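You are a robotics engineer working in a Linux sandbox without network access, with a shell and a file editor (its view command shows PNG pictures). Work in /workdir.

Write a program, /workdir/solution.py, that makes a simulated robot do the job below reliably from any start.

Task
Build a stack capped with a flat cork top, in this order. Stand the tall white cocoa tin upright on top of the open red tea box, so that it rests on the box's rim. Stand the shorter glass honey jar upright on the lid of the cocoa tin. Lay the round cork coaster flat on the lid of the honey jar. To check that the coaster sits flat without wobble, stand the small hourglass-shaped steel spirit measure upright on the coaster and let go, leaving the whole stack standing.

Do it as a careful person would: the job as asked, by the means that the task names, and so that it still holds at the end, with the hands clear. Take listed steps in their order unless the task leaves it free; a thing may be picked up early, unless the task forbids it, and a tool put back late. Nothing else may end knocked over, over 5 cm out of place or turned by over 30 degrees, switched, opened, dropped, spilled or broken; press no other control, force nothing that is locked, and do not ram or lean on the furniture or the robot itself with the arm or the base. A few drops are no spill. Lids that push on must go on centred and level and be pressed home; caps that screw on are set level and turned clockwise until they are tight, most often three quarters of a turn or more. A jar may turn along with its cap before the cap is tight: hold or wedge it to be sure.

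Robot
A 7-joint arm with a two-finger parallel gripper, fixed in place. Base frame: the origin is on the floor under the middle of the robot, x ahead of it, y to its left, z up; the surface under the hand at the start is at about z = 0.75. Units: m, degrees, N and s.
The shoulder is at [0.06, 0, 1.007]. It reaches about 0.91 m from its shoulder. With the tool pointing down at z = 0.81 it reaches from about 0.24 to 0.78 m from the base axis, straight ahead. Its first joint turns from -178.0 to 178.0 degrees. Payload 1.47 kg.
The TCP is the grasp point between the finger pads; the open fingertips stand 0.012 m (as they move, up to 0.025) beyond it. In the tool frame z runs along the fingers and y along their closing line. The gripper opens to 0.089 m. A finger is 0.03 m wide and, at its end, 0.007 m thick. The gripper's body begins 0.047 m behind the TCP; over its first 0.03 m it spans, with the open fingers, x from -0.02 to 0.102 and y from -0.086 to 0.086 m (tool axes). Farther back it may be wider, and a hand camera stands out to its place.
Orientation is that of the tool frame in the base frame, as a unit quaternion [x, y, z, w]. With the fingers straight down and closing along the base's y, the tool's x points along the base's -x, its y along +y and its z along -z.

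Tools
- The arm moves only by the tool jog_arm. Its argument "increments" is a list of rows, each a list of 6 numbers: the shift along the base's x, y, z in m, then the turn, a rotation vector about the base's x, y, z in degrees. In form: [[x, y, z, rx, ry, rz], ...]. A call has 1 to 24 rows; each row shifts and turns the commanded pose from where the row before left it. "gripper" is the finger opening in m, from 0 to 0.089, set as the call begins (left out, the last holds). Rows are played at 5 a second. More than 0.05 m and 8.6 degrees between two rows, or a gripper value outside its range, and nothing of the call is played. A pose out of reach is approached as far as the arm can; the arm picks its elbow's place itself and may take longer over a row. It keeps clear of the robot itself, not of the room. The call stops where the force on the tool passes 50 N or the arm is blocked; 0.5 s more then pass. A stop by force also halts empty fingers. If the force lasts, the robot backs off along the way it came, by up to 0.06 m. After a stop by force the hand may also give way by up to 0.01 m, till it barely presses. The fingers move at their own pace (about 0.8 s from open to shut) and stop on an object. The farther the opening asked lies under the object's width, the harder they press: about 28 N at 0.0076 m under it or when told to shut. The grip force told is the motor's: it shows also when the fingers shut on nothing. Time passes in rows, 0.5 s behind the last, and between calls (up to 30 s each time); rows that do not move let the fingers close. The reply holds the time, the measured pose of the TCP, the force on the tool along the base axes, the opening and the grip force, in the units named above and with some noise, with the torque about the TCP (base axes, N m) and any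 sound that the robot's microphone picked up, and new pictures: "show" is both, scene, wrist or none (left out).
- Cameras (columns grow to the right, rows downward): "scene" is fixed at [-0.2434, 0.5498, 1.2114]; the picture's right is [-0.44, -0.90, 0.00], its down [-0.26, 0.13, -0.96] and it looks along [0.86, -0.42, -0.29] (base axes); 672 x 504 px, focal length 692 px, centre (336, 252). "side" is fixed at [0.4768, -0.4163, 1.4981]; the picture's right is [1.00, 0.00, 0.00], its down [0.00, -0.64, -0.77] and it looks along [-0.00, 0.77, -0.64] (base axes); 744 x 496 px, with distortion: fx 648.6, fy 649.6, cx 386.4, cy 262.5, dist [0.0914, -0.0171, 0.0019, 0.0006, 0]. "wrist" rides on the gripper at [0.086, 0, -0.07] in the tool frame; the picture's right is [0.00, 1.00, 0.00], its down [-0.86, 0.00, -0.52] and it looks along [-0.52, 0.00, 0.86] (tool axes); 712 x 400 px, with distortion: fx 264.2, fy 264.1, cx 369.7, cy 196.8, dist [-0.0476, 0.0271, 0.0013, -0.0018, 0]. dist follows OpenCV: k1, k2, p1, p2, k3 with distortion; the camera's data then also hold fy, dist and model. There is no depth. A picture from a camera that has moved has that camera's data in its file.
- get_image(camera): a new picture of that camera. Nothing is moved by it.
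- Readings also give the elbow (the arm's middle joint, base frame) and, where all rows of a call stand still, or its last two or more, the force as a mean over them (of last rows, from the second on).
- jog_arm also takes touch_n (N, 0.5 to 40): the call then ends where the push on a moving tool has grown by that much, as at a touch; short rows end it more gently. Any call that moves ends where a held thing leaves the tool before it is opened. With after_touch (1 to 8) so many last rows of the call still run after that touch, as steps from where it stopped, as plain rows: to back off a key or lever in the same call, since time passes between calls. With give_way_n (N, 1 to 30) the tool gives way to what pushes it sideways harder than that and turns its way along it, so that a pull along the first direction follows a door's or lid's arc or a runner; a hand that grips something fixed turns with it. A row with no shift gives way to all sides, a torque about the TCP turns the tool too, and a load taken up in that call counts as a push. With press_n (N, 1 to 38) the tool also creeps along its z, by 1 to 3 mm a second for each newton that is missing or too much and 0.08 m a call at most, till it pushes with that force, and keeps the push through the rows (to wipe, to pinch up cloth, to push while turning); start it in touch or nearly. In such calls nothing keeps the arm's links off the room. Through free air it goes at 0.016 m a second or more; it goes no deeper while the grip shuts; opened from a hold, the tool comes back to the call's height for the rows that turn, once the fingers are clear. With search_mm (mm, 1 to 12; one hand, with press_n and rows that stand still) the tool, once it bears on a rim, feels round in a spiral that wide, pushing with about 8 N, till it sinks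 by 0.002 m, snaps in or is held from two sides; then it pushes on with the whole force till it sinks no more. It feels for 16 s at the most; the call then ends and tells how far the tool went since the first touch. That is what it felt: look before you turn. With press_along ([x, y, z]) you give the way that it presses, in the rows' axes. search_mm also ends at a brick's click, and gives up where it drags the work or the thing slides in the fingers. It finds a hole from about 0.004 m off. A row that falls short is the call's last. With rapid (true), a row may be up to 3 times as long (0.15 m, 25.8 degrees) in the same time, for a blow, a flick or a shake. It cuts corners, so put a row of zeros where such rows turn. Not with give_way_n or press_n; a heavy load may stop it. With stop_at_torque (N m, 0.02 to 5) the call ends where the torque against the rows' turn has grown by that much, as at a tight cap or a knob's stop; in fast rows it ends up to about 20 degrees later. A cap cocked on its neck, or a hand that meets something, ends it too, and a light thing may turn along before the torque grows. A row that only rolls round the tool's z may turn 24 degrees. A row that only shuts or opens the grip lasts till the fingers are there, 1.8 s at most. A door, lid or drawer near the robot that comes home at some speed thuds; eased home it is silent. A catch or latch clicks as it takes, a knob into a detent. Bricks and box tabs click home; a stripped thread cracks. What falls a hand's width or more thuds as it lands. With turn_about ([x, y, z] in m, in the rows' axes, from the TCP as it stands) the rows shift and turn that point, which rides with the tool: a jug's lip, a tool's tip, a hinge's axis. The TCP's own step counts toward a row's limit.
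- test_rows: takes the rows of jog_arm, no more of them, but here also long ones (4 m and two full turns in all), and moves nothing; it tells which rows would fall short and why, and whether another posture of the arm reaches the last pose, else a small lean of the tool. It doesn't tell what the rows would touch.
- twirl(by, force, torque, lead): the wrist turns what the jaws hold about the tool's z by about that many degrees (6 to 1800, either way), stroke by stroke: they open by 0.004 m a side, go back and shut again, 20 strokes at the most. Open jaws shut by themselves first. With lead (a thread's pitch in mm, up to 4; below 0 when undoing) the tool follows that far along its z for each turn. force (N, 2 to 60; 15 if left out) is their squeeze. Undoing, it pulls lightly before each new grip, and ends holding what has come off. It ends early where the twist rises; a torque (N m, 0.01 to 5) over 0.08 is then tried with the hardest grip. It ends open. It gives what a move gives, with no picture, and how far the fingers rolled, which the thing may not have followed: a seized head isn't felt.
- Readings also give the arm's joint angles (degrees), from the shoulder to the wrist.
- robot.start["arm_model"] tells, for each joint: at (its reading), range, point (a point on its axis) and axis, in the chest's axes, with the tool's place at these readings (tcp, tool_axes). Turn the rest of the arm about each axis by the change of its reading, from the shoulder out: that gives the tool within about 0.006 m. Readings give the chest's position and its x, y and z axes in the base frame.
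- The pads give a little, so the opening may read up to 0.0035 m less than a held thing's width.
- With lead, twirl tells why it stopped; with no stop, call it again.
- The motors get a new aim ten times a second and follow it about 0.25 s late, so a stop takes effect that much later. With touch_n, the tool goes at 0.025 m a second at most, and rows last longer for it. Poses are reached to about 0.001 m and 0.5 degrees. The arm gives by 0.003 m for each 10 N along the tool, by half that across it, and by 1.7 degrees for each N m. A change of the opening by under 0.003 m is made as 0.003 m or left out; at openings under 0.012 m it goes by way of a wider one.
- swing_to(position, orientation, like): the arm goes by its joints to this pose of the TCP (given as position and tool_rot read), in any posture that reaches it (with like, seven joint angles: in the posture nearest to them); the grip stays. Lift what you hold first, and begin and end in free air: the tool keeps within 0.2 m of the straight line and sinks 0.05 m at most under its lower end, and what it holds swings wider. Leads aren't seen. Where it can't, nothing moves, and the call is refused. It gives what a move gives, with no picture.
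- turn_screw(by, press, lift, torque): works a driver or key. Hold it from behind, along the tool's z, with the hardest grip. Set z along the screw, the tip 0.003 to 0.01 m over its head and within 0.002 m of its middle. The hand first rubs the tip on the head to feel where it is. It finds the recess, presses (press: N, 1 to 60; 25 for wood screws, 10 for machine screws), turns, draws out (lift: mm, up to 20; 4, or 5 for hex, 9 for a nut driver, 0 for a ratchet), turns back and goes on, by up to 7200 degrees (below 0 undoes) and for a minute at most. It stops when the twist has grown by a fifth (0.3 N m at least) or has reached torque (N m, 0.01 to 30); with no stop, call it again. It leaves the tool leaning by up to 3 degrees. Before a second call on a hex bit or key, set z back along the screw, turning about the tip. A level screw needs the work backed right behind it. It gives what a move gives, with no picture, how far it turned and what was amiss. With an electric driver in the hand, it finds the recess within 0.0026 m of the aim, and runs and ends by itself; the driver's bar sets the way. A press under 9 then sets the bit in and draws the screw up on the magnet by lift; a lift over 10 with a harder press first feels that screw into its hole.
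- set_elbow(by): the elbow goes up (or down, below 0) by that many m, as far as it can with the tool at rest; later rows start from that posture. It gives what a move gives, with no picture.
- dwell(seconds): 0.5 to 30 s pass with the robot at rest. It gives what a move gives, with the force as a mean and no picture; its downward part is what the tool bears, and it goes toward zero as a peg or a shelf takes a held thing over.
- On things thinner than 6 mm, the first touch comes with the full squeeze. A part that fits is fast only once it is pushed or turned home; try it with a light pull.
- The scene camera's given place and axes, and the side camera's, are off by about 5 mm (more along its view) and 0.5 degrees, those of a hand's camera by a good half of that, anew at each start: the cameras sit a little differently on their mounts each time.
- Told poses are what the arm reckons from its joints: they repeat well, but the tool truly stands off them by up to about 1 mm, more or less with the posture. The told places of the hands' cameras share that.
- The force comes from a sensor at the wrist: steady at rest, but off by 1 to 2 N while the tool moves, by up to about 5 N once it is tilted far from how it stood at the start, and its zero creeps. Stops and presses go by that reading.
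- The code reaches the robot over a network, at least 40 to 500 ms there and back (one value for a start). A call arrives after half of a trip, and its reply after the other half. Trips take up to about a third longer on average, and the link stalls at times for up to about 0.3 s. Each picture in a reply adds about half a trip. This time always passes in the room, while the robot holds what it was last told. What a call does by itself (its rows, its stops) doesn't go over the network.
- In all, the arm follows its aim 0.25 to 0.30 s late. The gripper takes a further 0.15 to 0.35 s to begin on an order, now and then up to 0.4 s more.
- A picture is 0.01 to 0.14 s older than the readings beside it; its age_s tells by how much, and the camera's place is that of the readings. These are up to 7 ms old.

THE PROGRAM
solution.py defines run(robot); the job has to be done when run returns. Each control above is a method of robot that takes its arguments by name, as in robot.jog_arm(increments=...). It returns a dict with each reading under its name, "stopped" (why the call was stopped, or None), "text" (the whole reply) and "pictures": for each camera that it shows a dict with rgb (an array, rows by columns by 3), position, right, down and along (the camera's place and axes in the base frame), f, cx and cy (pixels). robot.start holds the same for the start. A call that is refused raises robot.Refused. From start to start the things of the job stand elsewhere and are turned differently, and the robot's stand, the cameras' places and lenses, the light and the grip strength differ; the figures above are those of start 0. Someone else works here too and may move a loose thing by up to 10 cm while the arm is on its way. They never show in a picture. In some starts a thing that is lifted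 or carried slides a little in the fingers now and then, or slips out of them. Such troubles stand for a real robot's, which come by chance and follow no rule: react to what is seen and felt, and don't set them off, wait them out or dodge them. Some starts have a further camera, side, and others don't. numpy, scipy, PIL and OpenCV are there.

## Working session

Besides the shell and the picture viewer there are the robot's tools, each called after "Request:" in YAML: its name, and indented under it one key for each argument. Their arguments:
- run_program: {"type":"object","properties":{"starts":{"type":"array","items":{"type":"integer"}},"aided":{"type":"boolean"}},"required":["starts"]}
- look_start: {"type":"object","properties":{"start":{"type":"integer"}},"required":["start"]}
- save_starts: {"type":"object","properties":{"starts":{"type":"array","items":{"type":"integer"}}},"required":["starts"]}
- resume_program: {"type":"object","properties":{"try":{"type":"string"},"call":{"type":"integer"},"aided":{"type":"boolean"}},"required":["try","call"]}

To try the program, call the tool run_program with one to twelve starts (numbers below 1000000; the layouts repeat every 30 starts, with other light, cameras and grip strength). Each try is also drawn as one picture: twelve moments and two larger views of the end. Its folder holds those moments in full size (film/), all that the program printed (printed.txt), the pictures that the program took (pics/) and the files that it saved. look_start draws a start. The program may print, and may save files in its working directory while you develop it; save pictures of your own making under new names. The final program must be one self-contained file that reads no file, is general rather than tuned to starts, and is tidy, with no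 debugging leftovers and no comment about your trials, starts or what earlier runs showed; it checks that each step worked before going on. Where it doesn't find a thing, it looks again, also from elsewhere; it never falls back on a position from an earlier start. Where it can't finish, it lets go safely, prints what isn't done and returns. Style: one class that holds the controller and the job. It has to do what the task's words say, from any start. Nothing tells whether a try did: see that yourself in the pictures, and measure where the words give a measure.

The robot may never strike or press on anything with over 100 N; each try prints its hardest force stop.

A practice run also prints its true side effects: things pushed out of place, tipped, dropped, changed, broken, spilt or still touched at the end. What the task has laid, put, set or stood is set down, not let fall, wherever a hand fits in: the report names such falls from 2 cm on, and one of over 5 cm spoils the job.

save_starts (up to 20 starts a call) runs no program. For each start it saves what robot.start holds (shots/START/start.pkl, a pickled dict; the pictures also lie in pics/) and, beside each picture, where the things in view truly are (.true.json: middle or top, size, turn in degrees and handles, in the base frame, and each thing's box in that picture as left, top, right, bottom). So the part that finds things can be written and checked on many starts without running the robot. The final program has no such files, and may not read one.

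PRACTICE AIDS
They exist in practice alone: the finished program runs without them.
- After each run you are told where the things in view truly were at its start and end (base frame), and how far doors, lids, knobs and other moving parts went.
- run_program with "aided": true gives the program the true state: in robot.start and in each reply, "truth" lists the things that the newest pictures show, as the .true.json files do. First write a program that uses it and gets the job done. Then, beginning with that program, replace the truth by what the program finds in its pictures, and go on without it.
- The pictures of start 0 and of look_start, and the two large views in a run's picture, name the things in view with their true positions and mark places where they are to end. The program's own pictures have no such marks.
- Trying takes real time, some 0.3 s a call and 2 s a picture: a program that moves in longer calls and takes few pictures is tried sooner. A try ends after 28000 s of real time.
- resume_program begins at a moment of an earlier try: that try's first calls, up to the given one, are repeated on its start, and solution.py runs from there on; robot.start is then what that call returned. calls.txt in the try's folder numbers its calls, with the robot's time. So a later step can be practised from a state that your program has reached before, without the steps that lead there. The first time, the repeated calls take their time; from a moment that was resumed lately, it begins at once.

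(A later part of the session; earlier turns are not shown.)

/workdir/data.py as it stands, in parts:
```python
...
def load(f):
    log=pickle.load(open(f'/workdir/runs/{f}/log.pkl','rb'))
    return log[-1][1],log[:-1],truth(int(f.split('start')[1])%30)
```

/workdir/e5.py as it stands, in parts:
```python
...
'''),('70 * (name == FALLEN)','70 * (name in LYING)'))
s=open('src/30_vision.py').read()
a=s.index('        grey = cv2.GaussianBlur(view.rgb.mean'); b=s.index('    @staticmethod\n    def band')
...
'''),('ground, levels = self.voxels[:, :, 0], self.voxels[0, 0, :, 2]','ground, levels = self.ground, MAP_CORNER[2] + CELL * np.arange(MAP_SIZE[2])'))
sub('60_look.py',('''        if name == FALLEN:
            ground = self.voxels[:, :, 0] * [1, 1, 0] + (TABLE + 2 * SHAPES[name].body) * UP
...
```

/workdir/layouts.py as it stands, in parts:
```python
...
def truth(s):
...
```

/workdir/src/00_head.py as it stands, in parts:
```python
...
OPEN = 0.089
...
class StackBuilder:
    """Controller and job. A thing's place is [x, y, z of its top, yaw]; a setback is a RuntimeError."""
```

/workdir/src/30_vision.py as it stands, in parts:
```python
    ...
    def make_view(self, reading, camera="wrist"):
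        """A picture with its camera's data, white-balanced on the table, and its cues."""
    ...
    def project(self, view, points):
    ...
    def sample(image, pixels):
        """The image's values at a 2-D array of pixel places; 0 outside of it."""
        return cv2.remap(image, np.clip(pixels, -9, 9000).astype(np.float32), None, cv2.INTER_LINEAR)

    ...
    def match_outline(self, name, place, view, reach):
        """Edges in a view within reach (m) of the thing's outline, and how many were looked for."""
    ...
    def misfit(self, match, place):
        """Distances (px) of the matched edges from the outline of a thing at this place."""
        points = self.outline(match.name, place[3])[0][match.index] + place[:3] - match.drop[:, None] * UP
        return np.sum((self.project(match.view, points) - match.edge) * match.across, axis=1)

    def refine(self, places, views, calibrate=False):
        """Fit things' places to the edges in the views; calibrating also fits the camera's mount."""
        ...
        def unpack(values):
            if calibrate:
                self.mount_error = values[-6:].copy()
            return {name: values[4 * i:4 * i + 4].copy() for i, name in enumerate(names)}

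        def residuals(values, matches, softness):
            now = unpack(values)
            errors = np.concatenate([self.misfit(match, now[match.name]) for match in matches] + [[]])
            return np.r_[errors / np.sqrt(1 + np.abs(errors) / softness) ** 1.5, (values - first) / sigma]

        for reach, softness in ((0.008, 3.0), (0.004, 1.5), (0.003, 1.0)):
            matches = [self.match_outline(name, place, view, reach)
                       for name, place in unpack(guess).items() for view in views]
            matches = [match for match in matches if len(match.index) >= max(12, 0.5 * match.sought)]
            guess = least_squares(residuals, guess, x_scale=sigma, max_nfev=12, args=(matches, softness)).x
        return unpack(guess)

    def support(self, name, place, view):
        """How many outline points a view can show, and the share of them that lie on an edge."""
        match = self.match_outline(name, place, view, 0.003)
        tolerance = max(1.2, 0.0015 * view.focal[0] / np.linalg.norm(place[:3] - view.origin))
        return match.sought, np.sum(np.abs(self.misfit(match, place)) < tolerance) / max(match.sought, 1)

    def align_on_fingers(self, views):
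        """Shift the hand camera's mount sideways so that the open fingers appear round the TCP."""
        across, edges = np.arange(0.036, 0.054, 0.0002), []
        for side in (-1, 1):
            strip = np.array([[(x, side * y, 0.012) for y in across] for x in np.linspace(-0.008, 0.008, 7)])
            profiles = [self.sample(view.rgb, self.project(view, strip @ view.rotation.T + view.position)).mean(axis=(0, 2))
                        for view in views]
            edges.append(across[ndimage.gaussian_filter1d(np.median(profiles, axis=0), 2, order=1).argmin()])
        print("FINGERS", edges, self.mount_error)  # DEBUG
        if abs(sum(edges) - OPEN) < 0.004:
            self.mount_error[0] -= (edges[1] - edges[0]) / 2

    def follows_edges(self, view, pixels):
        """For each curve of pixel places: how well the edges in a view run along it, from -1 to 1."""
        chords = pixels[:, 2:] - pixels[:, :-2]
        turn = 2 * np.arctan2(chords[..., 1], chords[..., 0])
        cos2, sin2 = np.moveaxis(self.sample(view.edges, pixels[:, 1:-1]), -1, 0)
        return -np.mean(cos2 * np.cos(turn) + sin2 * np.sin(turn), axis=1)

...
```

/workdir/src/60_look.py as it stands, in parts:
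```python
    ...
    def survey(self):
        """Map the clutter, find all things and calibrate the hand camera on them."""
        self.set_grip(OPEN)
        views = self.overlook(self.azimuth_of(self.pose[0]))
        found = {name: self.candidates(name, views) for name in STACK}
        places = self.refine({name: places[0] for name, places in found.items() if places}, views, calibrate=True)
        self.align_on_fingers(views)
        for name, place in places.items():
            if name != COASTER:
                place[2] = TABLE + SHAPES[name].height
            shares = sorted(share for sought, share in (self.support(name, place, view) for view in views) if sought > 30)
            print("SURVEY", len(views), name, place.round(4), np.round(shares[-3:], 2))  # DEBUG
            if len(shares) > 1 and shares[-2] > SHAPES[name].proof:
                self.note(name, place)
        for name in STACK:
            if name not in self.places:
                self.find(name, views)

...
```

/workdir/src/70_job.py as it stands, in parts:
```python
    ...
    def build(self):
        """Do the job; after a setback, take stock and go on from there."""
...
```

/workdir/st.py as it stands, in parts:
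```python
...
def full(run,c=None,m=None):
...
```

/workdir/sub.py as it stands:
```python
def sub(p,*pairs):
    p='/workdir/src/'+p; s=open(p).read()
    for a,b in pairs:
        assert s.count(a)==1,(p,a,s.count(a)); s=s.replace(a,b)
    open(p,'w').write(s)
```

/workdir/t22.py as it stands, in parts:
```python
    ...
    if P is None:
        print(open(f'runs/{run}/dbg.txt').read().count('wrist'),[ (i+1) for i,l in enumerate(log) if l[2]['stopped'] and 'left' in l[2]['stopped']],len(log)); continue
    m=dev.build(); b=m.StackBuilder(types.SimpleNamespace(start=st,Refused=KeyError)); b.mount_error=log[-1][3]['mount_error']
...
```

View /workdir/runs/038_start85/film.png

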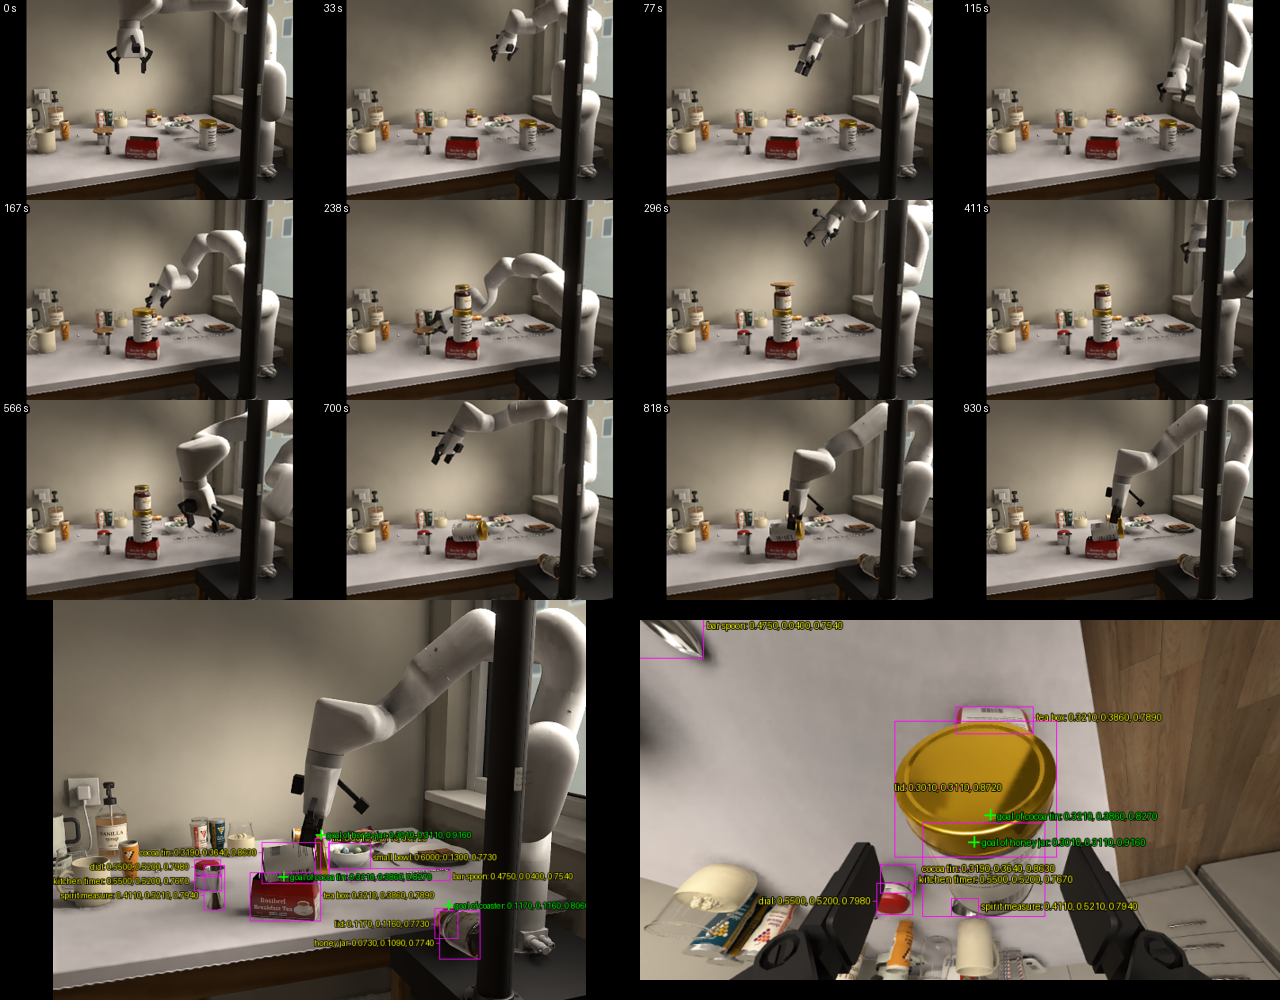

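```bash
cd /workdir && grep -v "^PEAKS" runs/038_start85/dbg.txt | cut -c1-230 | sed -n '/^PLAN coaster/,/did not stay/p' | head -90; grep -n "SURVEY\|FINGERS" runs/038_start85/dbg.txt
```

```text
PLAN coaster cost 2.21 2.20 0 71 0 [ 22.  57.   4.  76.  76.  72. -40.]
  #91 jog_a 4 {'gripper': 0.036} t 211.2 [0.27, 0.3706, 1.0996] [ 50 -28  19 130 -22  57  63] F [0.1, 0.3, -0.3] T [-0.03, -0.01, -0.04] o 0.0364  
TRAVEL 87 0.41 0.021 [ 19.  41.   2.  78.  72.  80. -28.]
  #92 swing 0 {} t 212.9 [0.271, 0.4406, 1.1321] [ 47 -16  14 114   8  59  36] F [0.2, 0.3, -0.2] T [-0.04, 0.02, 0.0] o 0.0364  
  #93 swing 0 {} t 214.4 [0.3023, 0.5111, 1.2036] [49 -4  5 98 36 60 11] F [0.0, 0.1, -0.2] T [-0.01, 0.01, -0.01] o 0.0364  
  #94 swing 0 {} t 216.4 [0.5811, 0.4279, 0.9769] [ 18  41   4  78  71  79 -28] F [-0.3, 0.5, 0.2] T [-0.05, -0.01, -0.03] o 0.0364  
  #95 jog_a 1 {'show': 'wrist'} t 217.4 [0.5809, 0.4281, 0.9765] [ 18  41   4  78  71  79 -28] F [-0.2, 0.5, -0.3] T [0.02, 0.01, -0.01] o 0.0364  
SPOT coaster [ 0.2  3.1  0.  -0. ] 64 0.88 
NOTE coaster [ 0.5473  0.5236  0.816  -0.    ] t 217.4
 coaster 0.0031315455633968274
  #96 jog_a 22 {'touch_n': 4} t 224.7 [0.5804, 0.4317, 0.837] [ 17  55   6  77  72  74 -39] F [-0.1, 0.5, -0.2] T [0.01, 0.01, 0.0] o 0.0364  
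  #97 jog_a 1 {'show': 'wrist'} t 225.7 [0.5804, 0.4316, 0.8371] [ 17  55   6  77  72  74 -39] F [-0.1, 0.3, -0.2] T [0.02, 0.01, -0.01] o 0.0364  
SPOT coaster [-5.1  3.6  0.1  0. ] 64 0.36 
SPOT coaster [-5.   3.7  0.1  0. ] 64 0.38 searched
  #98 jog_a 6 {} t 228.1 [0.5807, 0.351, 0.8967] [ 12  44   2  86  70  82 -39] F [-0.4, 0.3, -0.2] T [0.01, 0.0, -0.05] o 0.0364  
  #99 jog_a 1 {'show': 'wrist'} t 229.1 [0.5806, 0.3512, 0.8969] [ 12  44   2  86  70  82 -39] F [-0.3, 0.3, 0.1] T [-0.02, -0.01, -0.03] o 0.0364  
SPOT coaster [-2.2  3.5  0.   0. ] 64 0.67 
SPOT coaster [-2.2  3.5  0.   0. ] 64 0.67 searched
NOTE coaster [0.5451 0.5271 0.8161 0.    ] t 229.1
 coaster 0.004132017707749838
  #100 jog_a 17 {'touch_n': 4} t 234.9 [0.5786, 0.4352, 0.837] [ 18  55   6  77  73  73 -39] F [0.0, 0.3, -0.1] T [0.0, 0.0, -0.01] o 0.0364  
  #101 jog_a 13 {'touch_n': 4} t 238.3 [0.5657, 0.4698, 0.8235] [ 20  58   7  75  74  70 -39] F [-0.1, 0.4, 0.1] T [-0.03, -0.01, -0.01] o 0.0364  
  #102 jog_a 4 {'gripper': 0.0} t 240.5 [0.5663, 0.471, 0.8288] [ 20  58   8  75  74  71 -39] F [-0.1, 0.0, 6.3] T [0.39, 0.16, 0.06] o 0.0081  
  #103 jog_a 4 {} t 242.1 [0.5649, 0.4742, 0.8368] [ 20  56   8  76  74  70 -38] F [-0.2, 0.4, 3.3] T [0.24, 0.06, -0.08] o 0.006  
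  #104 jog_a 5 {} t 244.0 [0.5647, 0.4737, 0.8588] [ 15  63  13  72  82  82 -44] F [-0.1, 0.4, -0.2] T [0.0, 0.01, 0.0] o 0.006  
  #105 jog_a 20 {} t 248.8 [0.5639, 0.4735, 1.1628] [ 13  36  15  72  83  82 -17] F [-0.2, 0.3, -0.5] T [0.04, 0.02, -0.03] o 0.006  
  #106 jog_a 13 {} t 252.3 [0.3405, 0.3289, 1.1625] [  2 -15  11 135  88  98 -30] F [-0.1, 0.5, -0.3] T [0.02, 0.02, -0.01] o 0.006  
  #107 jog_a 1 {'show': 'wrist'} t 253.3 [0.3405, 0.328, 1.1626] [  2 -15  11 135  88  98 -30] F [0.1, 0.6, -0.4] T [0.03, 0.01, 0.03] o 0.006  
SPOT honey jar [-1.  -0.2  0.   0. ] 64 0.56 
SPOT honey jar [   -1.     -0.2     0.  -1083.2] 64 0.53 searched
NOTE honey jar [0.319  0.3854 1.0559 1.0832] t 253.3
  #108 jog_a 2 {} t 254.8 [0.3411, 0.3291, 1.1622] [  2 -15  11 134  88  98 -30] F [0.0, 0.3, -0.3] T [0.01, 0.01, 0.0] o 0.006  
  #109 jog_a 5 {} t 256.6 [0.3405, 0.3291, 1.0913] [  2  -8  11 139  87  96 -41] F [-0.2, 0.5, -0.3] T [0.01, 0.01, -0.02] o 0.006  
  #110 jog_a 14 {'touch_n': 3} t 260.2 [0.3406, 0.3291, 1.0708] [  2  -6  11 139  86  96 -44] F [0.0, 0.5, -0.3] T [0.01, 0.01, 0.02] o 0.006  
  #111 jog_a 14 {'touch_n': 3} t 263.0 [0.3406, 0.3292, 1.0593] [  2  -4  11 140  86  95 -46] F [-0.5, 0.9, 0.8] T [0.08, 0.04, -0.02] o 0.006 stopped in row 10: the force on the tool changed by as much as was asked; the commanded
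TOUCH 0.0033 [-0.5, 0.9, 0.8]
  #112 jog_a 8 {'touch_n': 3} t 264.4 [0.3406, 0.3292, 1.0593] [  2  -4  11 140  86  95 -46] F [-0.1, 0.8, 0.8] T [0.06, 0.03, 0.02] o 0.006 stopped in row 3: the force on the tool changed by as much as was asked; the commanded po
TOUCH 0.0033 [-0.1, 0.8, 0.8]
  #113 jog_a 4 {'gripper': 0.018} t 266.4 [0.3406, 0.3292, 1.0593] [  2  -4  11 140  86  95 -46] F [0.0, 0.5, -0.1] T [0.01, 0.01, 0.01] o 0.0179  
  #114 jog_a 6 {} t 268.4 [0.3592, 0.2773, 1.0592] [ -2  -2   7 138  79 101 -46] F [-0.3, 0.6, 0.0] T [0.0, 0.01, -0.02] o 0.0179  
  #115 jog_a 7 {} t 270.6 [0.3594, 0.2774, 1.1791] [ -2 -14   5 131  83 106 -28] F [0.0, 0.8, -0.3] T [0.04, 0.02, 0.02] o 0.0179  
  #116 jog_a 1 {'show': 'wrist'} t 271.6 [0.3595, 0.2774, 1.1786] [ -2 -13   5 131  83 106 -29] F [-0.2, 0.7, 0.0] T [0.01, 0.01, -0.01] o 0.0179  
SPOT coaster [ 1.5 -2.9  0.   0. ] 64 0.55 
SPOT coaster [    1.5    -3.      0.  -1083.2] 64 0.55 searched
  #117 jog_a 5 {} t 273.8 [0.36, 0.2375, 1.2396] [ -4 -16   1 125  82 112 -20] F [-0.2, 0.1, -0.1] T [0.01, 0.01, -0.03] o 0.0179  
  #118 jog_a 1 {'show': 'wrist'} t 274.8 [0.3599, 0.2379, 1.2391] [ -4 -16   1 125  82 112 -20] F [-0.1, 0.1, -0.1] T [0.01, 0.01, -0.03] o 0.0179  
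SPOT coaster [ 2.5 -2.1  0.  -0. ] 64 0.61 
SPOT coaster [    2.5    -2.1     0.  -1083.2] 64 0.58 searched
  #119 jog_a 5 {} t 276.9 [0.3594, 0.197, 1.1785] [ -6 -12  -3 130  75 116 -30] F [-0.2, 0.4, 0.2] T [-0.03, 0.0, -0.01] o 0.0179  
  #120 jog_a 1 {'show': 'wrist'} t 277.9 [0.3593, 0.1973, 1.1787] [ -6 -12  -3 130  75 116 -30] F [0.0, 0.3, 0.0] T [0.0, 0.01, 0.0] o 0.0179  
SPOT coaster [ 2.1 -1.5  0.   0. ] 64 0.53 
SPOT coaster [    2.1    -1.5     0.  -1083.2] 64 0.56 searched
  #121 jog_a 6 {} t 280.3 [0.4389, 0.2772, 1.1783] [  0   2   4 115  82 105 -28] F [-0.2, 0.7, 0.0] T [0.01, 0.01, -0.01] o 0.0179  
  #122 jog_a 1 {'show': 'wrist'} t 281.3 [0.4389, 0.2767, 1.1781] [  0   2   4 115  82 105 -28] F [0.2, 0.5, 0.0] T [0.0, 0.01, 0.04] o 0.0179  
SPOT coaster [-1.1 -2.6  0.  -0. ] 64 0.59 
SPOT coaster [   -1.2    -2.6     0.  -1083.2] 64 0.61 searched
Setback: the coaster did not stay on the stack.
42:FINGERS [np.float64(0.03999999999999997), np.float64(0.046399999999999934)] [ 0.00264306 -0.00030504  0.00089806  0.00242896 -0.00491297 -0.00010953]
43:SURVEY 11 tea box [0.3223 0.3865 0.828  1.0772] [0.3  0.34 0.38]
44:SURVEY 11 cocoa tin [0.3247 0.0752 0.879  0.    ] [0.44 0.53 0.59]
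45:SURVEY 11 honey jar [ 0.7641  0.2131  0.849  -0.    ] [0.7  0.78 0.98]
47:SURVEY 11 coaster [0.5496 0.5205 0.8167 0.    ] [0.44 0.47 0.5 ]
48:SURVEY 11 spirit measure [0.4107 0.5213 0.838  0.    ] [0.48 0.59 0.62]
```

```bash
cd /workdir && grep -h FINGERS runs/03[4-8]*/dbg.txt runs/02[5-9]*/dbg.txt | sed 's/np.float64//g' | python3 -c "
import sys,re
for l in sys.stdin:
    n=[float(x) for x in re.findall(r'-?\d+\.\d+(?:e-\d+)?',l)]
    print('%.1f %.1f sum %.1f shift %.1f'%(n[0]*1e3,n[1]*1e3,(n[0]+n[1])*1e3,(n[1]-n[0])*500), [round(x*1e3,1) for x in n[2:]])
"; ls runs/038_start85/pics | head -5; cat st.py
```

```text
44.0 45.6 sum 89.6 shift 0.8 [1.4, -1.0, -4.1, -1.1, -1.1, -6.1]
45.4 45.2 sum 90.6 shift -0.1 [-1.1, -1.0, 2.8, -3.0, -4.5, 3.8]
43.8 46.6 sum 90.4 shift 1.4 [1.0, 0.3, 3.6, 3.3, -4.6, -6.4]
44.8 45.6 sum 90.4 shift 0.4 [1.8, 2.2, 1.3, -4.6, -1.9, 1.5]
45.6 45.4 sum 91.0 shift -0.1 [2.7, 1.5, 1.0, 2.3, 2.0, -1.2]
45.0 44.8 sum 89.8 shift -0.1 [2.2, 1.0, -0.3, 2.3, -4.6, -0.9]
46.2 44.4 sum 90.6 shift -0.9 [3.2, -2.0, -5.5, -5.2, 3.1, -2.0]
42.4 47.0 sum 89.4 shift 2.3 [0.5, -0.2, -2.2, -0.1, 10.0, 3.1]
45.0 44.6 sum 89.6 shift -0.2 [0.4, -1.5, -3.1, -2.9, -0.9, -6.1]
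44.8 45.6 sum 90.4 shift 0.4 [1.1, 1.2, 6.6, 0.2, 0.6, -3.3]
44.6 46.2 sum 90.8 shift 0.8 [-1.9, 1.9, 4.0, 3.2, 2.3, -0.5]
45.4 45.4 sum 90.8 shift 0.0 [0.2, -0.2, 1.9, -1.2, 2.3, 3.6]
44.8 45.8 sum 90.6 shift 0.5 [4.5, 1.2, 2.5, 5.3, -2.7, -1.7]
44.8 45.2 sum 90.0 shift 0.2 [0.9, 2.5, 2.8, 1.2, 1.2, -0.9]
44.0 46.6 sum 90.6 shift 1.3 [0.3, 0.4, 3.5, 1.3, -2.4, -2.1]
43.2 46.8 sum 90.0 shift 1.8 [3.6, 0.7, 0.3, 4.3, 3.0, 1.0]
45.0 44.8 sum 89.8 shift -0.1 [-2.5, 1.9, -3.7, 3.3, 0.6, -1.3]
45.4 45.0 sum 90.4 shift -0.2 [-1.3, -1.0, 3.0, -2.8, -4.7, 3.4]
45.4 44.4 sum 89.8 shift -0.5 [-2.2, -1.3, 2.3, 4.9, -4.2, -4.8]
46.0 44.4 sum 90.4 shift -0.8 [-0.8, 4.0, 2.5, 1.9, 2.8, -3.3]
49.8 45.0 sum 94.8 shift -2.4 [-1.7, 2.0, -7.6, -4.0, 2.1, 2.1]
45.0 45.4 sum 90.4 shift 0.2 [0.7, 1.3, -5.4, 2.9, -4.5, 1.2]
46.0 45.0 sum 91.0 shift -0.5 [-1.9, -2.5, -1.5, -0.8, -2.2, 1.6]
44.6 46.0 sum 90.6 shift 0.7 [-2.7, 3.3, 2.3, 2.3, 2.3, 0.4]
45.0 44.8 sum 89.8 shift -0.1 [0.4, 3.8, 0.8, -3.0, 3.1, 0.0]
44.8 45.0 sum 89.8 shift 0.1 [-0.5, 0.7, -3.1, 0.4, -2.4, -2.0]
45.4 45.6 sum 91.0 shift 0.1 [0.6, -0.9, 1.2, -3.0, 0.0, -2.4]
43.8 45.8 sum 89.6 shift 1.0 [3.9, 1.1, -1.1, -1.7, -0.5, 5.7]
51.8 45.6 sum 97.4 shift -3.1 [1.5, -0.7, 0.0, -2.0, 3.9, -5.7]
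40.0 46.4 sum 86.4 shift 3.2 [2.6, -0.3, 0.9, 2.4, -4.9, -0.1]
44.8 45.2 sum 90.0 shift 0.2 [-2.4, -0.6, -6.3, -3.9, 2.3, 1.8]
45.2 45.6 sum 90.8 shift 0.2 [0.5, -0.8, -4.0, -2.3, -4.1, 1.3]
43.4 46.6 sum 90.0 shift 1.6 [3.3, -0.0, -0.2, 3.5, 2.5, -0.0]
44.6 45.0 sum 89.6 shift 0.2 [2.3, 0.7, -0.5, 5.3, -0.6, 0.6]
44.8 45.8 sum 90.6 shift 0.5 [-1.5, 0.4, -0.1, -1.0, -7.4, -0.5]
52.0 45.0 sum 97.0 shift -3.5 [2.1, 1.9, -5.7, -3.9, 1.2, -1.0]
44.2 45.6 sum 89.8 shift 0.7 [2.4, -0.3, 1.0, -0.3, -1.8, -1.9]
52.4 44.8 sum 97.2 shift -3.8 [-2.4, 2.1, -3.6, 2.9, 0.4, -2.0]
44.4 45.4 sum 89.8 shift 0.5 [2.2, 1.4, -0.6, 0.9, -4.3, -3.2]
44.4 45.8 sum 90.2 shift 0.7 [0.9, -0.9, -3.5, -2.4, -3.4, 2.3]
45.0 45.6 sum 90.6 shift 0.3 [-1.7, 0.7, -0.1, -0.5, -7.5, -0.5]
51.8 45.0 sum 96.8 shift -3.4 [1.9, 2.3, -5.8, -2.4, 1.4, -1.0]
44.6 45.0 sum 89.6 shift 0.2 [1.8, -0.6, 1.1, -0.6, -1.2, -2.6]
43.8 46.2 sum 90.0 shift 1.2 [3.5, 3.6, -3.3, 3.8, 2.1, 2.2]
44.6 46.4 sum 91.0 shift 0.9 [0.7, -0.9, -3.5, -0.4, 3.0, -0.6]
45.6 45.0 sum 90.6 shift -0.3 [1.1, 1.3, 1.0, 4.8, -0.5, -1.5]
44.0 45.6 sum 89.6 shift 0.8 [2.5, 1.4, -0.7, 1.1, -4.4, -3.5]
44.8 45.4 sum 90.2 shift 0.3 [0.6, -0.4, -3.4, -1.9, -3.5, 1.9]
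45.4 45.4 sum 90.8 shift 0.0 [-1.9, 1.0, 0.3, -0.2, -7.5, -0.7]
44.6 45.2 sum 89.8 shift 0.3 [1.9, -0.6, 1.0, -0.4, -1.6, -2.3]
000_scene.json
000_scene.png
000_side.json
000_side.png
000_wrist.json
# full offline state of a run at a call
import pickle,types,numpy as np,dev
np.set_printoptions(suppress=True,linewidth=170,precision=3)
def full(run,c=None,m=None):
    m=m or dev.build()
    st,log,_=pickle.load(open(f'runs/{run}/log.pkl','rb')); log=log[:c]
    b=m.StackBuilder(types.SimpleNamespace(start=st,Refused=KeyError)); b.mount_error=log[-1][3]['mount_error']
    for k,a,r,s in log:
        b.held=s['held']; b.footprints+=[(n,p) for n,p in s['places'].items() if not any(p is q for _,q in b.footprints)]
        if 'wrist' in r['pictures'] and abs(r['position'][2]-1.15)<.003 and not b.held: b.carve(b.make_view(r))
    b.places=dict(s['places']); b.stacked=list(s['stacked']); b.reading=r; b.update_room()
    return m,b,log
```

```bash
cd /workdir && cat > t33.py <<'E'
from st import *
import cv2,sys,glob
from scipy import ndimage
import matplotlib; matplotlib.use('Agg'); import matplotlib.pyplot as plt
m=dev.build(); runs=sys.argv[1:]
fig,ax=plt.subplots(len(runs),3,figsize=(15,3*len(runs)))
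for a,run in zip(ax,runs):
    st,log,_=pickle.load(open(f'runs/{run}/log.pkl','rb'))
    b=m.StackBuilder(types.SimpleNamespace(start=st,Refused=KeyError))
    l=[x for x in open(f'runs/{run}/dbg.txt') if x.startswith('FINGERS')][0]
    b.mount_error=np.array(l.split('] [')[1].strip(' ]\n').split(),float)
    rs=[r for k,aa,r,s in log[:30] if 'wrist' in r['pictures'] and abs(r['position'][2]-1.15)<.003]
    views=[b.make_view(r) for r in rs]
    a[0].imshow(np.median([r['pictures']['wrist']['rgb'] for r in rs],axis=0).astype(np.uint8)[220:,130:600]); a[0].set_title(run)
    across=np.arange(0.036,0.054,0.0002)
    for side,p in zip((-1,1),a[1:]):
        strip=np.array([[(x,side*y,0.012) for y in across] for x in np.linspace(-0.008,0.008,7)])
        pr=np.array([b.sample(v.rgb,b.project(v,strip@v.rotation.T+v.position)).mean(axis=(0,2)) for v in views])
        p.plot(across*1e3,pr.T,lw=.5); p.plot(across*1e3,np.median(pr,axis=0),'k'); p.plot(across*1e3,pr.std(axis=0),'r')
    del log,rs,views
plt.tight_layout(); plt.savefig('view/fing.png',dpi=80)
E
grep -l "FINGERS \[np.float64(0.0\(5\|49\)" runs/03[4-8]*/dbg.txt; python3 t33.py 038_start85 $(grep -l "FINGERS \[np.float64(0.0\(5\|49\)" runs/03[4-8]*/dbg.txt | cut -d/ -f2 | head -2) 034_start69
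```

```text
runs/038_start76/dbg.txt
runs/038_start84/dbg.txtTraceback (most recent call last):
  File "/workdir/t33.py", line 4, in <module>
    import matplotlib; matplotlib.use('Agg'); import matplotlib.pyplot as plt
    ^^^^^^^^^^^^^^^^^
ModuleNotFoundError: No module named 'matplotlib'
```

```bash
cd /workdir && cat > t33.py <<'E'
from st import *
import cv2,sys,glob
from scipy import ndimage
m=dev.build(); runs=sys.argv[1:]; rows=[]
for run in runs:
    st,log,_=pickle.load(open(f'runs/{run}/log.pkl','rb'))
    b=m.StackBuilder(types.SimpleNamespace(start=st,Refused=KeyError))
    l=[x for x in open(f'runs/{run}/dbg.txt') if x.startswith('FINGERS')][0]
    b.mount_error=np.array(l.split('] [')[1].strip(' ]\n').split(),float)
    rs=[r for k,aa,r,s in log[:30] if 'wrist' in r['pictures'] and abs(r['position'][2]-1.15)<.003]
    views=[b.make_view(r) for r in rs]
    im=np.median([r['pictures']['wrist']['rgb'] for r in rs],axis=0).astype(np.uint8)
    across=np.arange(0.036,0.054,0.0002); row=[]
    for side in (-1,1):
        strip=np.array([[(x,side*y,0.012) for y in across] for x in np.linspace(-0.008,0.008,7)])
        px=b.project(views[0],strip@views[0].rotation.T+views[0].position)
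        for p in px[[0,0,-1,-1],[0,-1,0,-1]]: cv2.circle(im,tuple(p.round().astype(int).tolist()),1,(255,0,0),-1)
        pr=np.array([b.sample(v.rgb,b.project(v,strip@v.rotation.T+v.position)).mean(axis=(0,2)) for v in views])
        c=np.full((200,360,3),255,np.uint8)
        cv2.line(c,(180,0),(180,200),(0,200,0))
        for y,col in [(p,(170,170,170)) for p in pr]+[(np.median(pr,axis=0),(0,0,0)),(pr.std(axis=0),(255,0,0))]:
            cv2.polylines(c,[np.c_[np.arange(len(y))*4,199-y*150].astype(np.int32)],False,col)
        row.append(c)
    rows.append(np.hstack([im[200:,130:600]]+row))
    del log,rs,views
cv2.imwrite('view/fing.png',np.vstack(rows)[...,::-1])
E
python3 t33.py 038_start85 038_start76 038_start84 034_start69
```

```text
(no output)
```

View /workdir/view/fing.png

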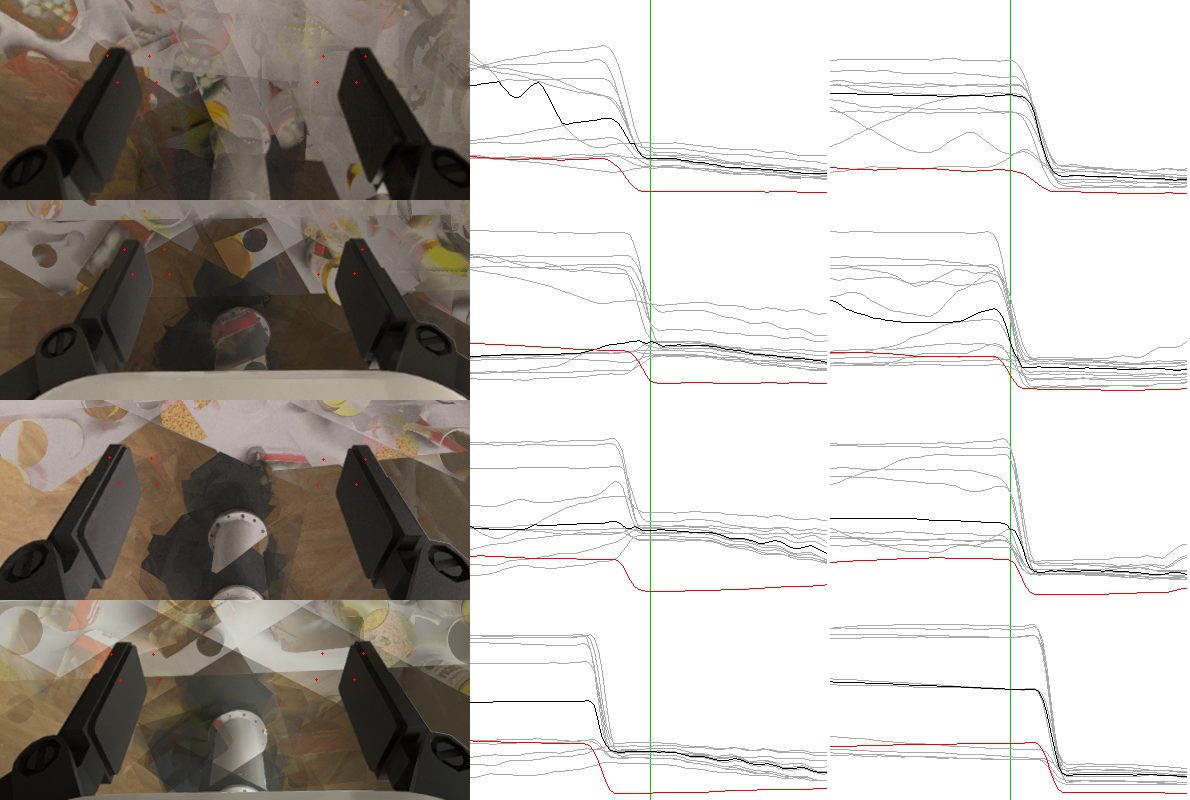

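```bash
cd /workdir && grep -v "^PEAKS" runs/038_start85/dbg.txt | cut -c1-250 | grep -B14 -A8 -m1 "^Setback"; echo ------; grep -v "^PEAKS" runs/034_start68/dbg.txt | cut -c1-250 | grep -B14 -A12 -m1 "^Setback"
```

```text
TRAVEL 0 0.0 0.074 [   8.  -21.    1.  134.    7.   84. -159.]
  #40 swing 0 {} t 91.9 [0.3449, 0.0699, 0.9792] [   9  -21   -1  134    7   83 -158] F [0.0, 0.0, -0.3] T [0.0, 0.01, 0.02] o 0.0888  
  #41 jog_a 1 {'show': 'wrist'} t 92.9 [0.3455, 0.07, 0.9795] [   9  -21   -1  134    7   84 -158] F [0.1, 0.3, 0.0] T [-0.04, 0.02, 0.02] o 0.0888  
SPOT cocoa tin [ 1.9 -2.5 -0.   0. ] 64 0.92 
NOTE cocoa tin [0.3248 0.0736 0.879  0.    ] t 92.9
 cocoa tin 0.003152467698899772
  #42 jog_a 9 {'touch_n': 4} t 96.2 [0.3473, 0.068, 0.9292] [   9  -18   -1  140    7   75 -160] F [-0.2, 0.1, 0.1] T [-0.01, -0.01, 0.0] o 0.0888  
  #43 jog_a 1 {'show': 'wrist'} t 97.2 [0.3472, 0.068, 0.9293] [   9  -18   -1  140    7   75 -160] F [0.2, 0.0, 0.2] T [0.0, 0.02, 0.01] o 0.0888  
SPOT cocoa tin [ 0.5  0.2 -0.1  0. ] 64 0.94 
NOTE cocoa tin [0.3253 0.0739 0.8789 0.    ] t 97.2
 cocoa tin 0.0005354787854937691
  #44 jog_a 2 {'touch_n': 4} t 98.7 [0.3473, 0.0679, 0.9293] [   9  -18   -1  140    7   75 -160] F [-0.1, 0.0, 0.3] T [0.0, -0.03, 0.0] o 0.0888  
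  #45 jog_a 24 {'touch_n': 4} t 102.6 [0.3343, 0.0715, 0.886] [  10  -17   -1  146    8   67 -160] F [0.2, 0.2, -0.2] T [-0.01, 0.03, 0.01] o 0.0888 stopped in row 15: the force on the tool changed by as much as was asked; the commanded pose now lies
  #46 jog_a 3 {} t 104.0 [0.3472, 0.0678, 0.9299] [  10  -18   -2  140    7   75 -159] F [0.1, 0.3, 0.1] T [-0.05, 0.02, 0.01] o 0.0888  
Setback: the arm was stopped (stopped in row 15: the force on the tool changed by as much as was asked; the commanded pose now lies on the row's line, as far along as the tool got).
  #47 jog_a 4 {'gripper': 0.089} t 105.6 [0.3472, 0.0679, 0.9297] [  10  -18   -2  140    7   75 -159] F [0.2, 0.2, 0.0] T [-0.02, 0.03, 0.0] o 0.0888  
TRAVEL 0 0.0 0.025 [  14.   -5.    6.  127.   51.   77. -121.]
  #48 swing 0 {} t 107.8 [0.3692, 0.3017, 1.0015] [  17   -5    4  127   51   77 -120] F [0.0, -0.4, -0.1] T [0.06, 0.01, -0.02] o 0.0888  
  #49 jog_a 1 {'show': 'wrist'} t 108.8 [0.3692, 0.3014, 1.0015] [  17   -5    4  127   51   77 -120] F [0.1, -0.5, -0.1] T [0.06, 0.01, -0.02] o 0.0888  
SPOT tea box [ 0.9 -1.3 -0.   4. ] 64 0.67 
SPOT tea box [ 0.9 -1.3 -0.   3.8] 64 0.67 searched
SPOT tea box [-110.   -28.     0.   491.7] 64 0.31 searched
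NOTE tea box [0.3198 0.3853 0.828  1.0832] t 108.8
------
PLAN spirit measure cost 4.82 3.59 0 68 0 [   3.   81.   49.   77. -126.  -23.   48.]
  #87 jog_a 4 {'gripper': 0.089} t 190.7 [0.3757, 0.1794, 1.1784] [ -4  -9  -8 126  73 118 -31] F [0.1, 1.4, -1.0] T [0.05, -0.02, 0.16] o 0.0887  
TRAVEL 43 0.35 0.033 [ -11.   66.   52.   94. -127.  -25.   52.]
  #88 swing 0 {} t 192.5 [0.4108, 0.1235, 0.9675] [ -2   4  -3 120  38  93 -16] F [0.4, -0.6, -0.4] T [0.04, 0.0, 0.03] o 0.0887  
  #89 swing 0 {} t 194.2 [0.4928, 0.031, 0.8545] [-12  16  15 115   2  68  -1] F [-0.6, -0.8, 0.1] T [0.11, -0.12, -0.05] o 0.0887  
  #90 swing 0 {} t 196.0 [0.626, 0.0458, 0.8204] [-19  28  29 110 -35  43  16] F [-0.4, 0.7, -0.7] T [-0.11, -0.08, 0.0] o 0.0887  
  #91 swing 0 {} t 197.9 [0.6653, 0.3109, 0.8288] [-15  48  41 102 -82  10  34] F [0.7, 1.6, -1.8] T [-0.11, -0.09, -0.03] o 0.0887  
  #92 swing 0 {} t 200.5 [0.4695, 0.4806, 0.8754] [ -10   65   50   95 -120  -26   47] F [0.8, 1.3, -1.3] T [0.04, -0.02, 0.19] o 0.0887  
  #93 jog_a 1 {'show': 'wrist'} t 202.4 [0.4684, 0.4816, 0.8766] [ -10   65   50   95 -120  -26   46] F [0.9, 1.1, -1.4] T [0.07, -0.02, 0.19] o 0.0887  
SPOT spirit measure [ 0.3 -1.5  0.  -0. ] 64 1.0 
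NOTE spirit measure [ 0.4692  0.5492  0.838  -0.    ] t 202.4
 spirit measure 0.0015107224292415552
  #94 jog_a 9 {'touch_n': 4} t 206.0 [0.4703, 0.4791, 0.8302] [ -10   72   50   94 -120  -24   40] F [0.6, 1.5, -0.1] T [0.06, -0.07, 0.2] o 0.0887 stopped in row 9: the force on the tool changed by as much as was asked; the commanded pose now lies o
  #95 jog_a 3 {} t 207.4 [0.4669, 0.4818, 0.8767] [  -8   64   48   95 -118  -27   45] F [0.7, 1.1, -1.1] T [0.03, -0.02, 0.17] o 0.0887  
Setback: the arm was stopped (stopped in row 9: the force on the tool changed by as much as was asked; the commanded pose now lies on the row's line, as far along as the tool got).
  #96 jog_a 4 {'gripper': 0.089} t 209.0 [0.4673, 0.4817, 0.8764] [  -8   64   48   95 -118  -27   45] F [0.8, 1.2, -1.0] T [0.02, -0.01, 0.19] o 0.0887  
TRAVEL 0 0.09 0.032 [ 21. -19.  25.  89.  -6.  94.  45.]
  #97 swing 0 {} t 211.0 [0.6426, 0.4549, 0.9943] [  3  36  39  93 -79  12  44] F [0.8, 2.2, -2.0] T [-0.1, -0.15, -0.1] o 0.0887  
  #98 swing 0 {} t 212.8 [0.5965, 0.3504, 1.1661] [ 12   9  32  92 -44  53  45] F [0.2, 2.5, -1.6] T [-0.31, -0.17, -0.24] o 0.0887  
  #99 swing 0 {} t 214.7 [0.338, 0.2893, 1.2622] [ 20 -19  26  90  -6  93  45] F [-0.1, 1.3, -1.1] T [-0.19, -0.05, -0.05] o 0.0887  
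  #100 jog_a 1 {'show': 'wrist'} t 215.8 [0.3383, 0.2884, 1.262] [ 20 -19  26  90  -6  94  44] F [-0.3, 1.2, -1.2] T [-0.18, -0.11, -0.05] o 0.0887  
SPOT coaster [0.3 0.2 0.  0. ] 64 1.0 
NOTE coaster [0.3372 0.2874 1.062  0.0049] t 215.8
PLAN spirit measure cost 6.46 5.75 0 62 0 [  63.   43.   -1.   99. -106.   42.  138.]
  #101 jog_a 4 {'gripper': 0.089} t 218.2 [0.3383, 0.2884, 1.262] [ 20 -19  26  90  -6  94  44] F [-0.3, 1.2, -1.0] T [-0.17, -0.1, -0.05] o 0.0887  
TRAVEL 0 0.0 0.019 [ 67.  26.   2. 113. -97.  46. 132.]
  #102 swing 0 {} t 220.2 [0.4908, 0.3653, 1.1213] [ 37   4  20 101 -52  70  88] F [-0.5, 3.0, -1.7] T [-0.38, -0.22, -0.29] o 0.0887  
```

```bash
cd /workdir && ls runs/038_start84; ls runs/*/log.pkl | wc -l; du -sh runs; df -h . | tail -1; cat layouts.py | head -20; cat sub.py
```

```text
calls.txt
dbg.txt
film
film.png
log.pkl
pics
printed.txt
solution.py
136
7.8G	runs
/dev/vda        252G  9.4G   72G  12% /
import pickle,json,numpy as np
def truth(s):
    th={}
    import glob
    for f in glob.glob(f'shots/{s}/pics/*.true.json'):
        for x in json.load(open(f))['things']:
            k=x['name']
            if k=='lid': k='tin lid' if x['size'][0]>0.07 else 'jar lid'
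            th[k]=x
    return th
if __name__=='__main__':
  for s in range(30):
    th=truth(s); c=np.array(th['coaster']['centre'][:2]); a=np.radians(th['coaster']['yaw']+90)
    R=np.array([[np.cos(a),np.sin(a)],[-np.sin(a),np.cos(a)]])
    f=lambda p: np.round(R@(np.array(p[:2])-c),2).tolist()
    print(s,'sh',f([0.06,0]),'box',f(th['tea box']['centre']),'meas',f(th['spirit measure']['centre']),'tin',f(th['cocoa tin']['centre']),'jar',f(th['honey jar']['centre']))
  done=set()
  for s in range(40):
    th=truth(s); c=np.array(th['coaster']['centre'][:2]); a=np.radians(th['coaster']['yaw']+90)
    R=np.array([[np.cos(a),np.sin(a)],[-np.sin(a),np.cos(a)]])
def sub(p,*pairs):
    p='/workdir/src/'+p; s=open(p).read()
    for a,b in pairs:
        assert s.count(a)==1,(p,a,s.count(a)); s=s.replace(a,b)
    open(p,'w').write(s)
```

```bash
cd /workdir && rm -rf src_ctx6a && cp -r src src_ctx6a && cat > e6.py <<'E'
from sub import sub
s=open('/workdir/src/30_vision.py').read()
old=s[s.index('    def align_on_fingers'):s.index('    def follows_edges')]
new='''    def between_fingers(self, views):
        """The pixel column midway between the open fingers, or None; they alone are the same in all views."""
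        view, across, edges, columns = views[0], np.arange(0.035, 0.055, 0.0002), [], []
        for side in (-1, 1):
            strip = np.array([[(x, side * y, 0.012) for y in across] for x in np.linspace(-0.008, 0.008, 7)])
            pixels = self.project(view, strip @ view.rotation.T + view.position)
            spread = np.std([self.sample(other.rgb, pixels).mean(axis=(0, 2)) for other in views], axis=0)
            edges.append(across[ndimage.gaussian_filter1d(spread, 2, order=1).argmin()])
        print("FINGERS", np.round(edges, 4), round(sum(edges), 4), self.mount_error)  # DEBUG
        middle = view.position + view.rotation @ [0, (edges[1] - edges[0]) / 2, 0.012]
        return self.project(view, middle)[0] if abs(sum(edges) - OPEN) < 0.002 else None

'''
new=new.replace('view, across, edges, columns = views[0], np.arange(0.035, 0.055, 0.0002), [], []','view, across, edges = views[0], np.arange(0.035, 0.055, 0.0002), []')
sub('30_vision.py',(old,new),
('''        def residuals(values, matches, softness):
            now = unpack(values)
            errors = np.concatenate([self.misfit(match, now[match.name]) for match in matches] + [[]])
            return np.r_[errors / np.sqrt(1 + np.abs(errors) / softness) ** 1.5, (values - first) / sigma]

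        for reach, softness in ((0.008, 3.0), (0.004, 1.5), (0.003, 1.0)):
            matches = [self.match_outline(name, place, view, reach)
                       for name, place in unpack(guess).items() for view in views]
            matches = [match for match in matches if len(match.index) >= max(12, 0.5 * match.sought)]
            guess = least_squares(residuals, guess, x_scale=sigma, max_nfev=12, args=(matches, softness)).x
''','''        def residuals(values, matches, softness, column):
            now, tips = unpack(values), views[0].position + 0.012 * views[0].rotation[:, 2]
            errors = np.concatenate([self.misfit(match, now[match.name]) for match in matches] + [[]])
            off_middle = 0.0 if column is None else self.project(views[0], tips)[0] - column
            return np.r_[errors / np.sqrt(1 + np.abs(errors) / softness) ** 1.5, (values - first) / sigma, WF * off_middle]

        for reach, softness in ((0.008, 3.0), (0.004, 1.5), (0.003, 1.0)):
            matches = [self.match_outline(name, place, view, reach)
                       for name, place in unpack(guess).items() for view in views]
            matches = [match for match in matches if len(match.index) >= max(12, 0.5 * match.sought)]
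            column = self.between_fingers(views) if calibrate else None
            guess = least_squares(residuals, guess, x_scale=sigma, max_nfev=12, args=(matches, softness, column)).x
'''))
sub('60_look.py',('        self.align_on_fingers(views)\n',''))
E
python3 e6.py && cat > t34.py <<'E'
from st import *
import sys,glob,re,io,contextlib,os
from layouts import truth
m=dev.build(); out={}
for run in sys.argv[1:]:
    cache=f'/tmp/sv_{run}.pkl'
    if not os.path.exists(cache):
        st,log,_=pickle.load(open(f'runs/{run}/log.pkl','rb'))
        rs=[r for k,aa,r,s in log[:34] if 'wrist' in r['pictures'] and abs(r['position'][2]-1.15)<.003 and not s['places']]
        close=[(r,s['places']) for k,aa,r,s in log if 'wrist' in r['pictures'] and s['places'] and not s['held'] and r['position'][2]<1.0]
        pickle.dump((st,rs,close),open(cache,'wb')); del log
    st,rs,close=pickle.load(open(cache,'rb'))
    th=truth(int(run.split('start')[1])%30)
    pl={}
    for l in open(f'runs/{run}/dbg.txt'):
        q=re.match(r'SURVEY \d+ (.*?) \[(.*?)\]',l)
        if q: pl[q[1]]=np.array(q[2].split(),float)
    line=run
    for w in (0,20):
        m.WF=w; b=m.StackBuilder(types.SimpleNamespace(start=st,Refused=KeyError)); views=[b.make_view(r) for r in rs]
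        f=io.StringIO()
        with contextlib.redirect_stdout(f):
            p=b.refine({k:v+[.001,-.001,0,0] for k,v in pl.items()},views,calibrate=True)
            c=b.between_fingers(views)
        e=np.array(f.getvalue().splitlines()[-1].split('[')[1].split(']')[0].split(),float)
        sup=[sorted(sh for so,sh in (b.support(n,x,v) for v in views) if so>30)[-2] for n,x in p.items()]
        err=[np.linalg.norm(x[:2]-th[n]['centre'][:2]) for n,x in p.items()]
        line+=' | sum %.1f sh %+.1f sup %.2f %.2f err %.1f %.1f'%(e.sum()*1e3,(e[1]-e[0])*500,min(sup),np.mean(sup),np.mean(err)*1e3,np.max(err)*1e3)
    print(line,flush=True)
E
python3 t34.py $(ls runs | grep "^03[48]_" | grep -v 034_start73)
```

```text
034_start62 | sum 90.0 sh +1.0 sup 0.94 0.99 err 1.3 1.8 | sum 90.0 sh +0.0 sup 0.94 0.99 err 1.2 1.8
034_start63 | sum 90.0 sh +0.0 sup 0.80 0.96 err 0.6 1.3 | sum 90.0 sh +0.0 sup 0.80 0.96 err 0.6 1.3
034_start64 | sum 90.0 sh +1.0 sup 0.84 0.95 err 1.8 3.0 | sum 90.0 sh +0.0 sup 0.85 0.95 err 1.4 2.6
034_start65 | sum 91.0 sh +0.5 sup 0.75 0.95 err 1.5 1.9 | sum 90.0 sh +0.0 sup 0.75 0.95 err 1.6 2.0
034_start66 | sum 90.0 sh +0.0 sup 0.94 0.98 err 1.6 2.1 | sum 90.0 sh +0.0 sup 0.94 0.98 err 1.5 2.0
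034_start67 | sum 90.0 sh +0.0 sup 0.91 0.98 err 1.2 1.6 | sum 90.0 sh +0.0 sup 0.91 0.98 err 1.1 1.7
034_start68 | sum 90.0 sh -1.0 sup 0.88 0.98 err 1.0 1.3 | sum 90.0 sh +0.0 sup 0.86 0.97 err 0.7 1.0
034_start69 | sum 89.0 sh +2.5 sup 0.86 0.97 err 2.8 3.4 | sum 90.0 sh +0.0 sup 0.86 0.97 err 2.3 2.4
034_start70 | sum 90.0 sh +0.0 sup 0.91 0.98 err 2.3 3.3 | sum 90.0 sh +0.0 sup 0.91 0.98 err 2.4 3.4
034_start71 | sum 91.0 sh +0.5 sup 0.84 0.97 err 1.7 2.4 | sum 90.0 sh +0.0 sup 0.84 0.97 err 1.7 2.5
034_start72 | sum 90.0 sh +1.0 sup 0.81 0.96 err 2.1 2.7 | sum 90.0 sh +0.0 sup 0.81 0.96 err 2.3 3.0
038_start74 | sum 90.0 sh -1.0 sup 0.80 0.95 err 2.3 2.9 | sum 90.0 sh +0.0 sup 0.80 0.95 err 2.2 2.6
038_start75 | sum 90.0 sh -1.0 sup 0.98 1.00 err 1.3 1.8 | sum 90.0 sh +0.0 sup 1.00 1.00 err 0.8 1.3
038_start76 | sum 90.0 sh +0.0 sup 0.86 0.97 err 1.1 2.2 | sum 90.0 sh +0.0 sup 0.86 0.97 err 1.1 2.2
038_start77 | sum 90.0 sh +0.0 sup 0.84 0.97 err 0.9 1.7 | sum 90.0 sh +0.0 sup 0.84 0.97 err 1.0 1.8
038_start78 | sum 91.0 sh -0.5 sup 0.64 0.88 err 2.1 3.0 | sum 90.0 sh +0.0 sup 0.64 0.88 err 2.0 2.9
038_start79 | sum 91.0 sh +1.5 sup 0.70 0.94 err 1.2 1.8 | sum 90.0 sh +0.0 sup 0.70 0.94 err 1.3 1.9
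038_start80 | sum 90.0 sh +0.0 sup 1.00 1.00 err 1.4 2.3 | sum 90.0 sh +0.0 sup 1.00 1.00 err 1.4 2.4
038_start81 | sum 90.0 sh +0.0 sup 0.83 0.96 err 1.2 1.3 | sum 90.0 sh +0.0 sup 0.83 0.96 err 1.2 1.3
038_start82 | sum 90.0 sh +0.0 sup 0.93 0.99 err 1.5 1.8 | sum 90.0 sh +0.0 sup 0.93 0.99 err 1.5 1.8
038_start83 | sum 90.0 sh +1.0 sup 0.81 0.95 err 1.2 2.1 | sum 90.0 sh +0.0 sup 0.80 0.94 err 0.7 1.4
038_start84 | sum 89.0 sh +0.5 sup 0.78 0.95 err 2.4 3.0 | sum 90.0 sh +0.0 sup 0.78 0.95 err 2.7 3.4
038_start85 | sum 90.0 sh +1.0 sup 0.66 0.88 err 0.7 1.4 | sum 90.0 sh +0.0 sup 0.66 0.89 err 1.2 1.7
```

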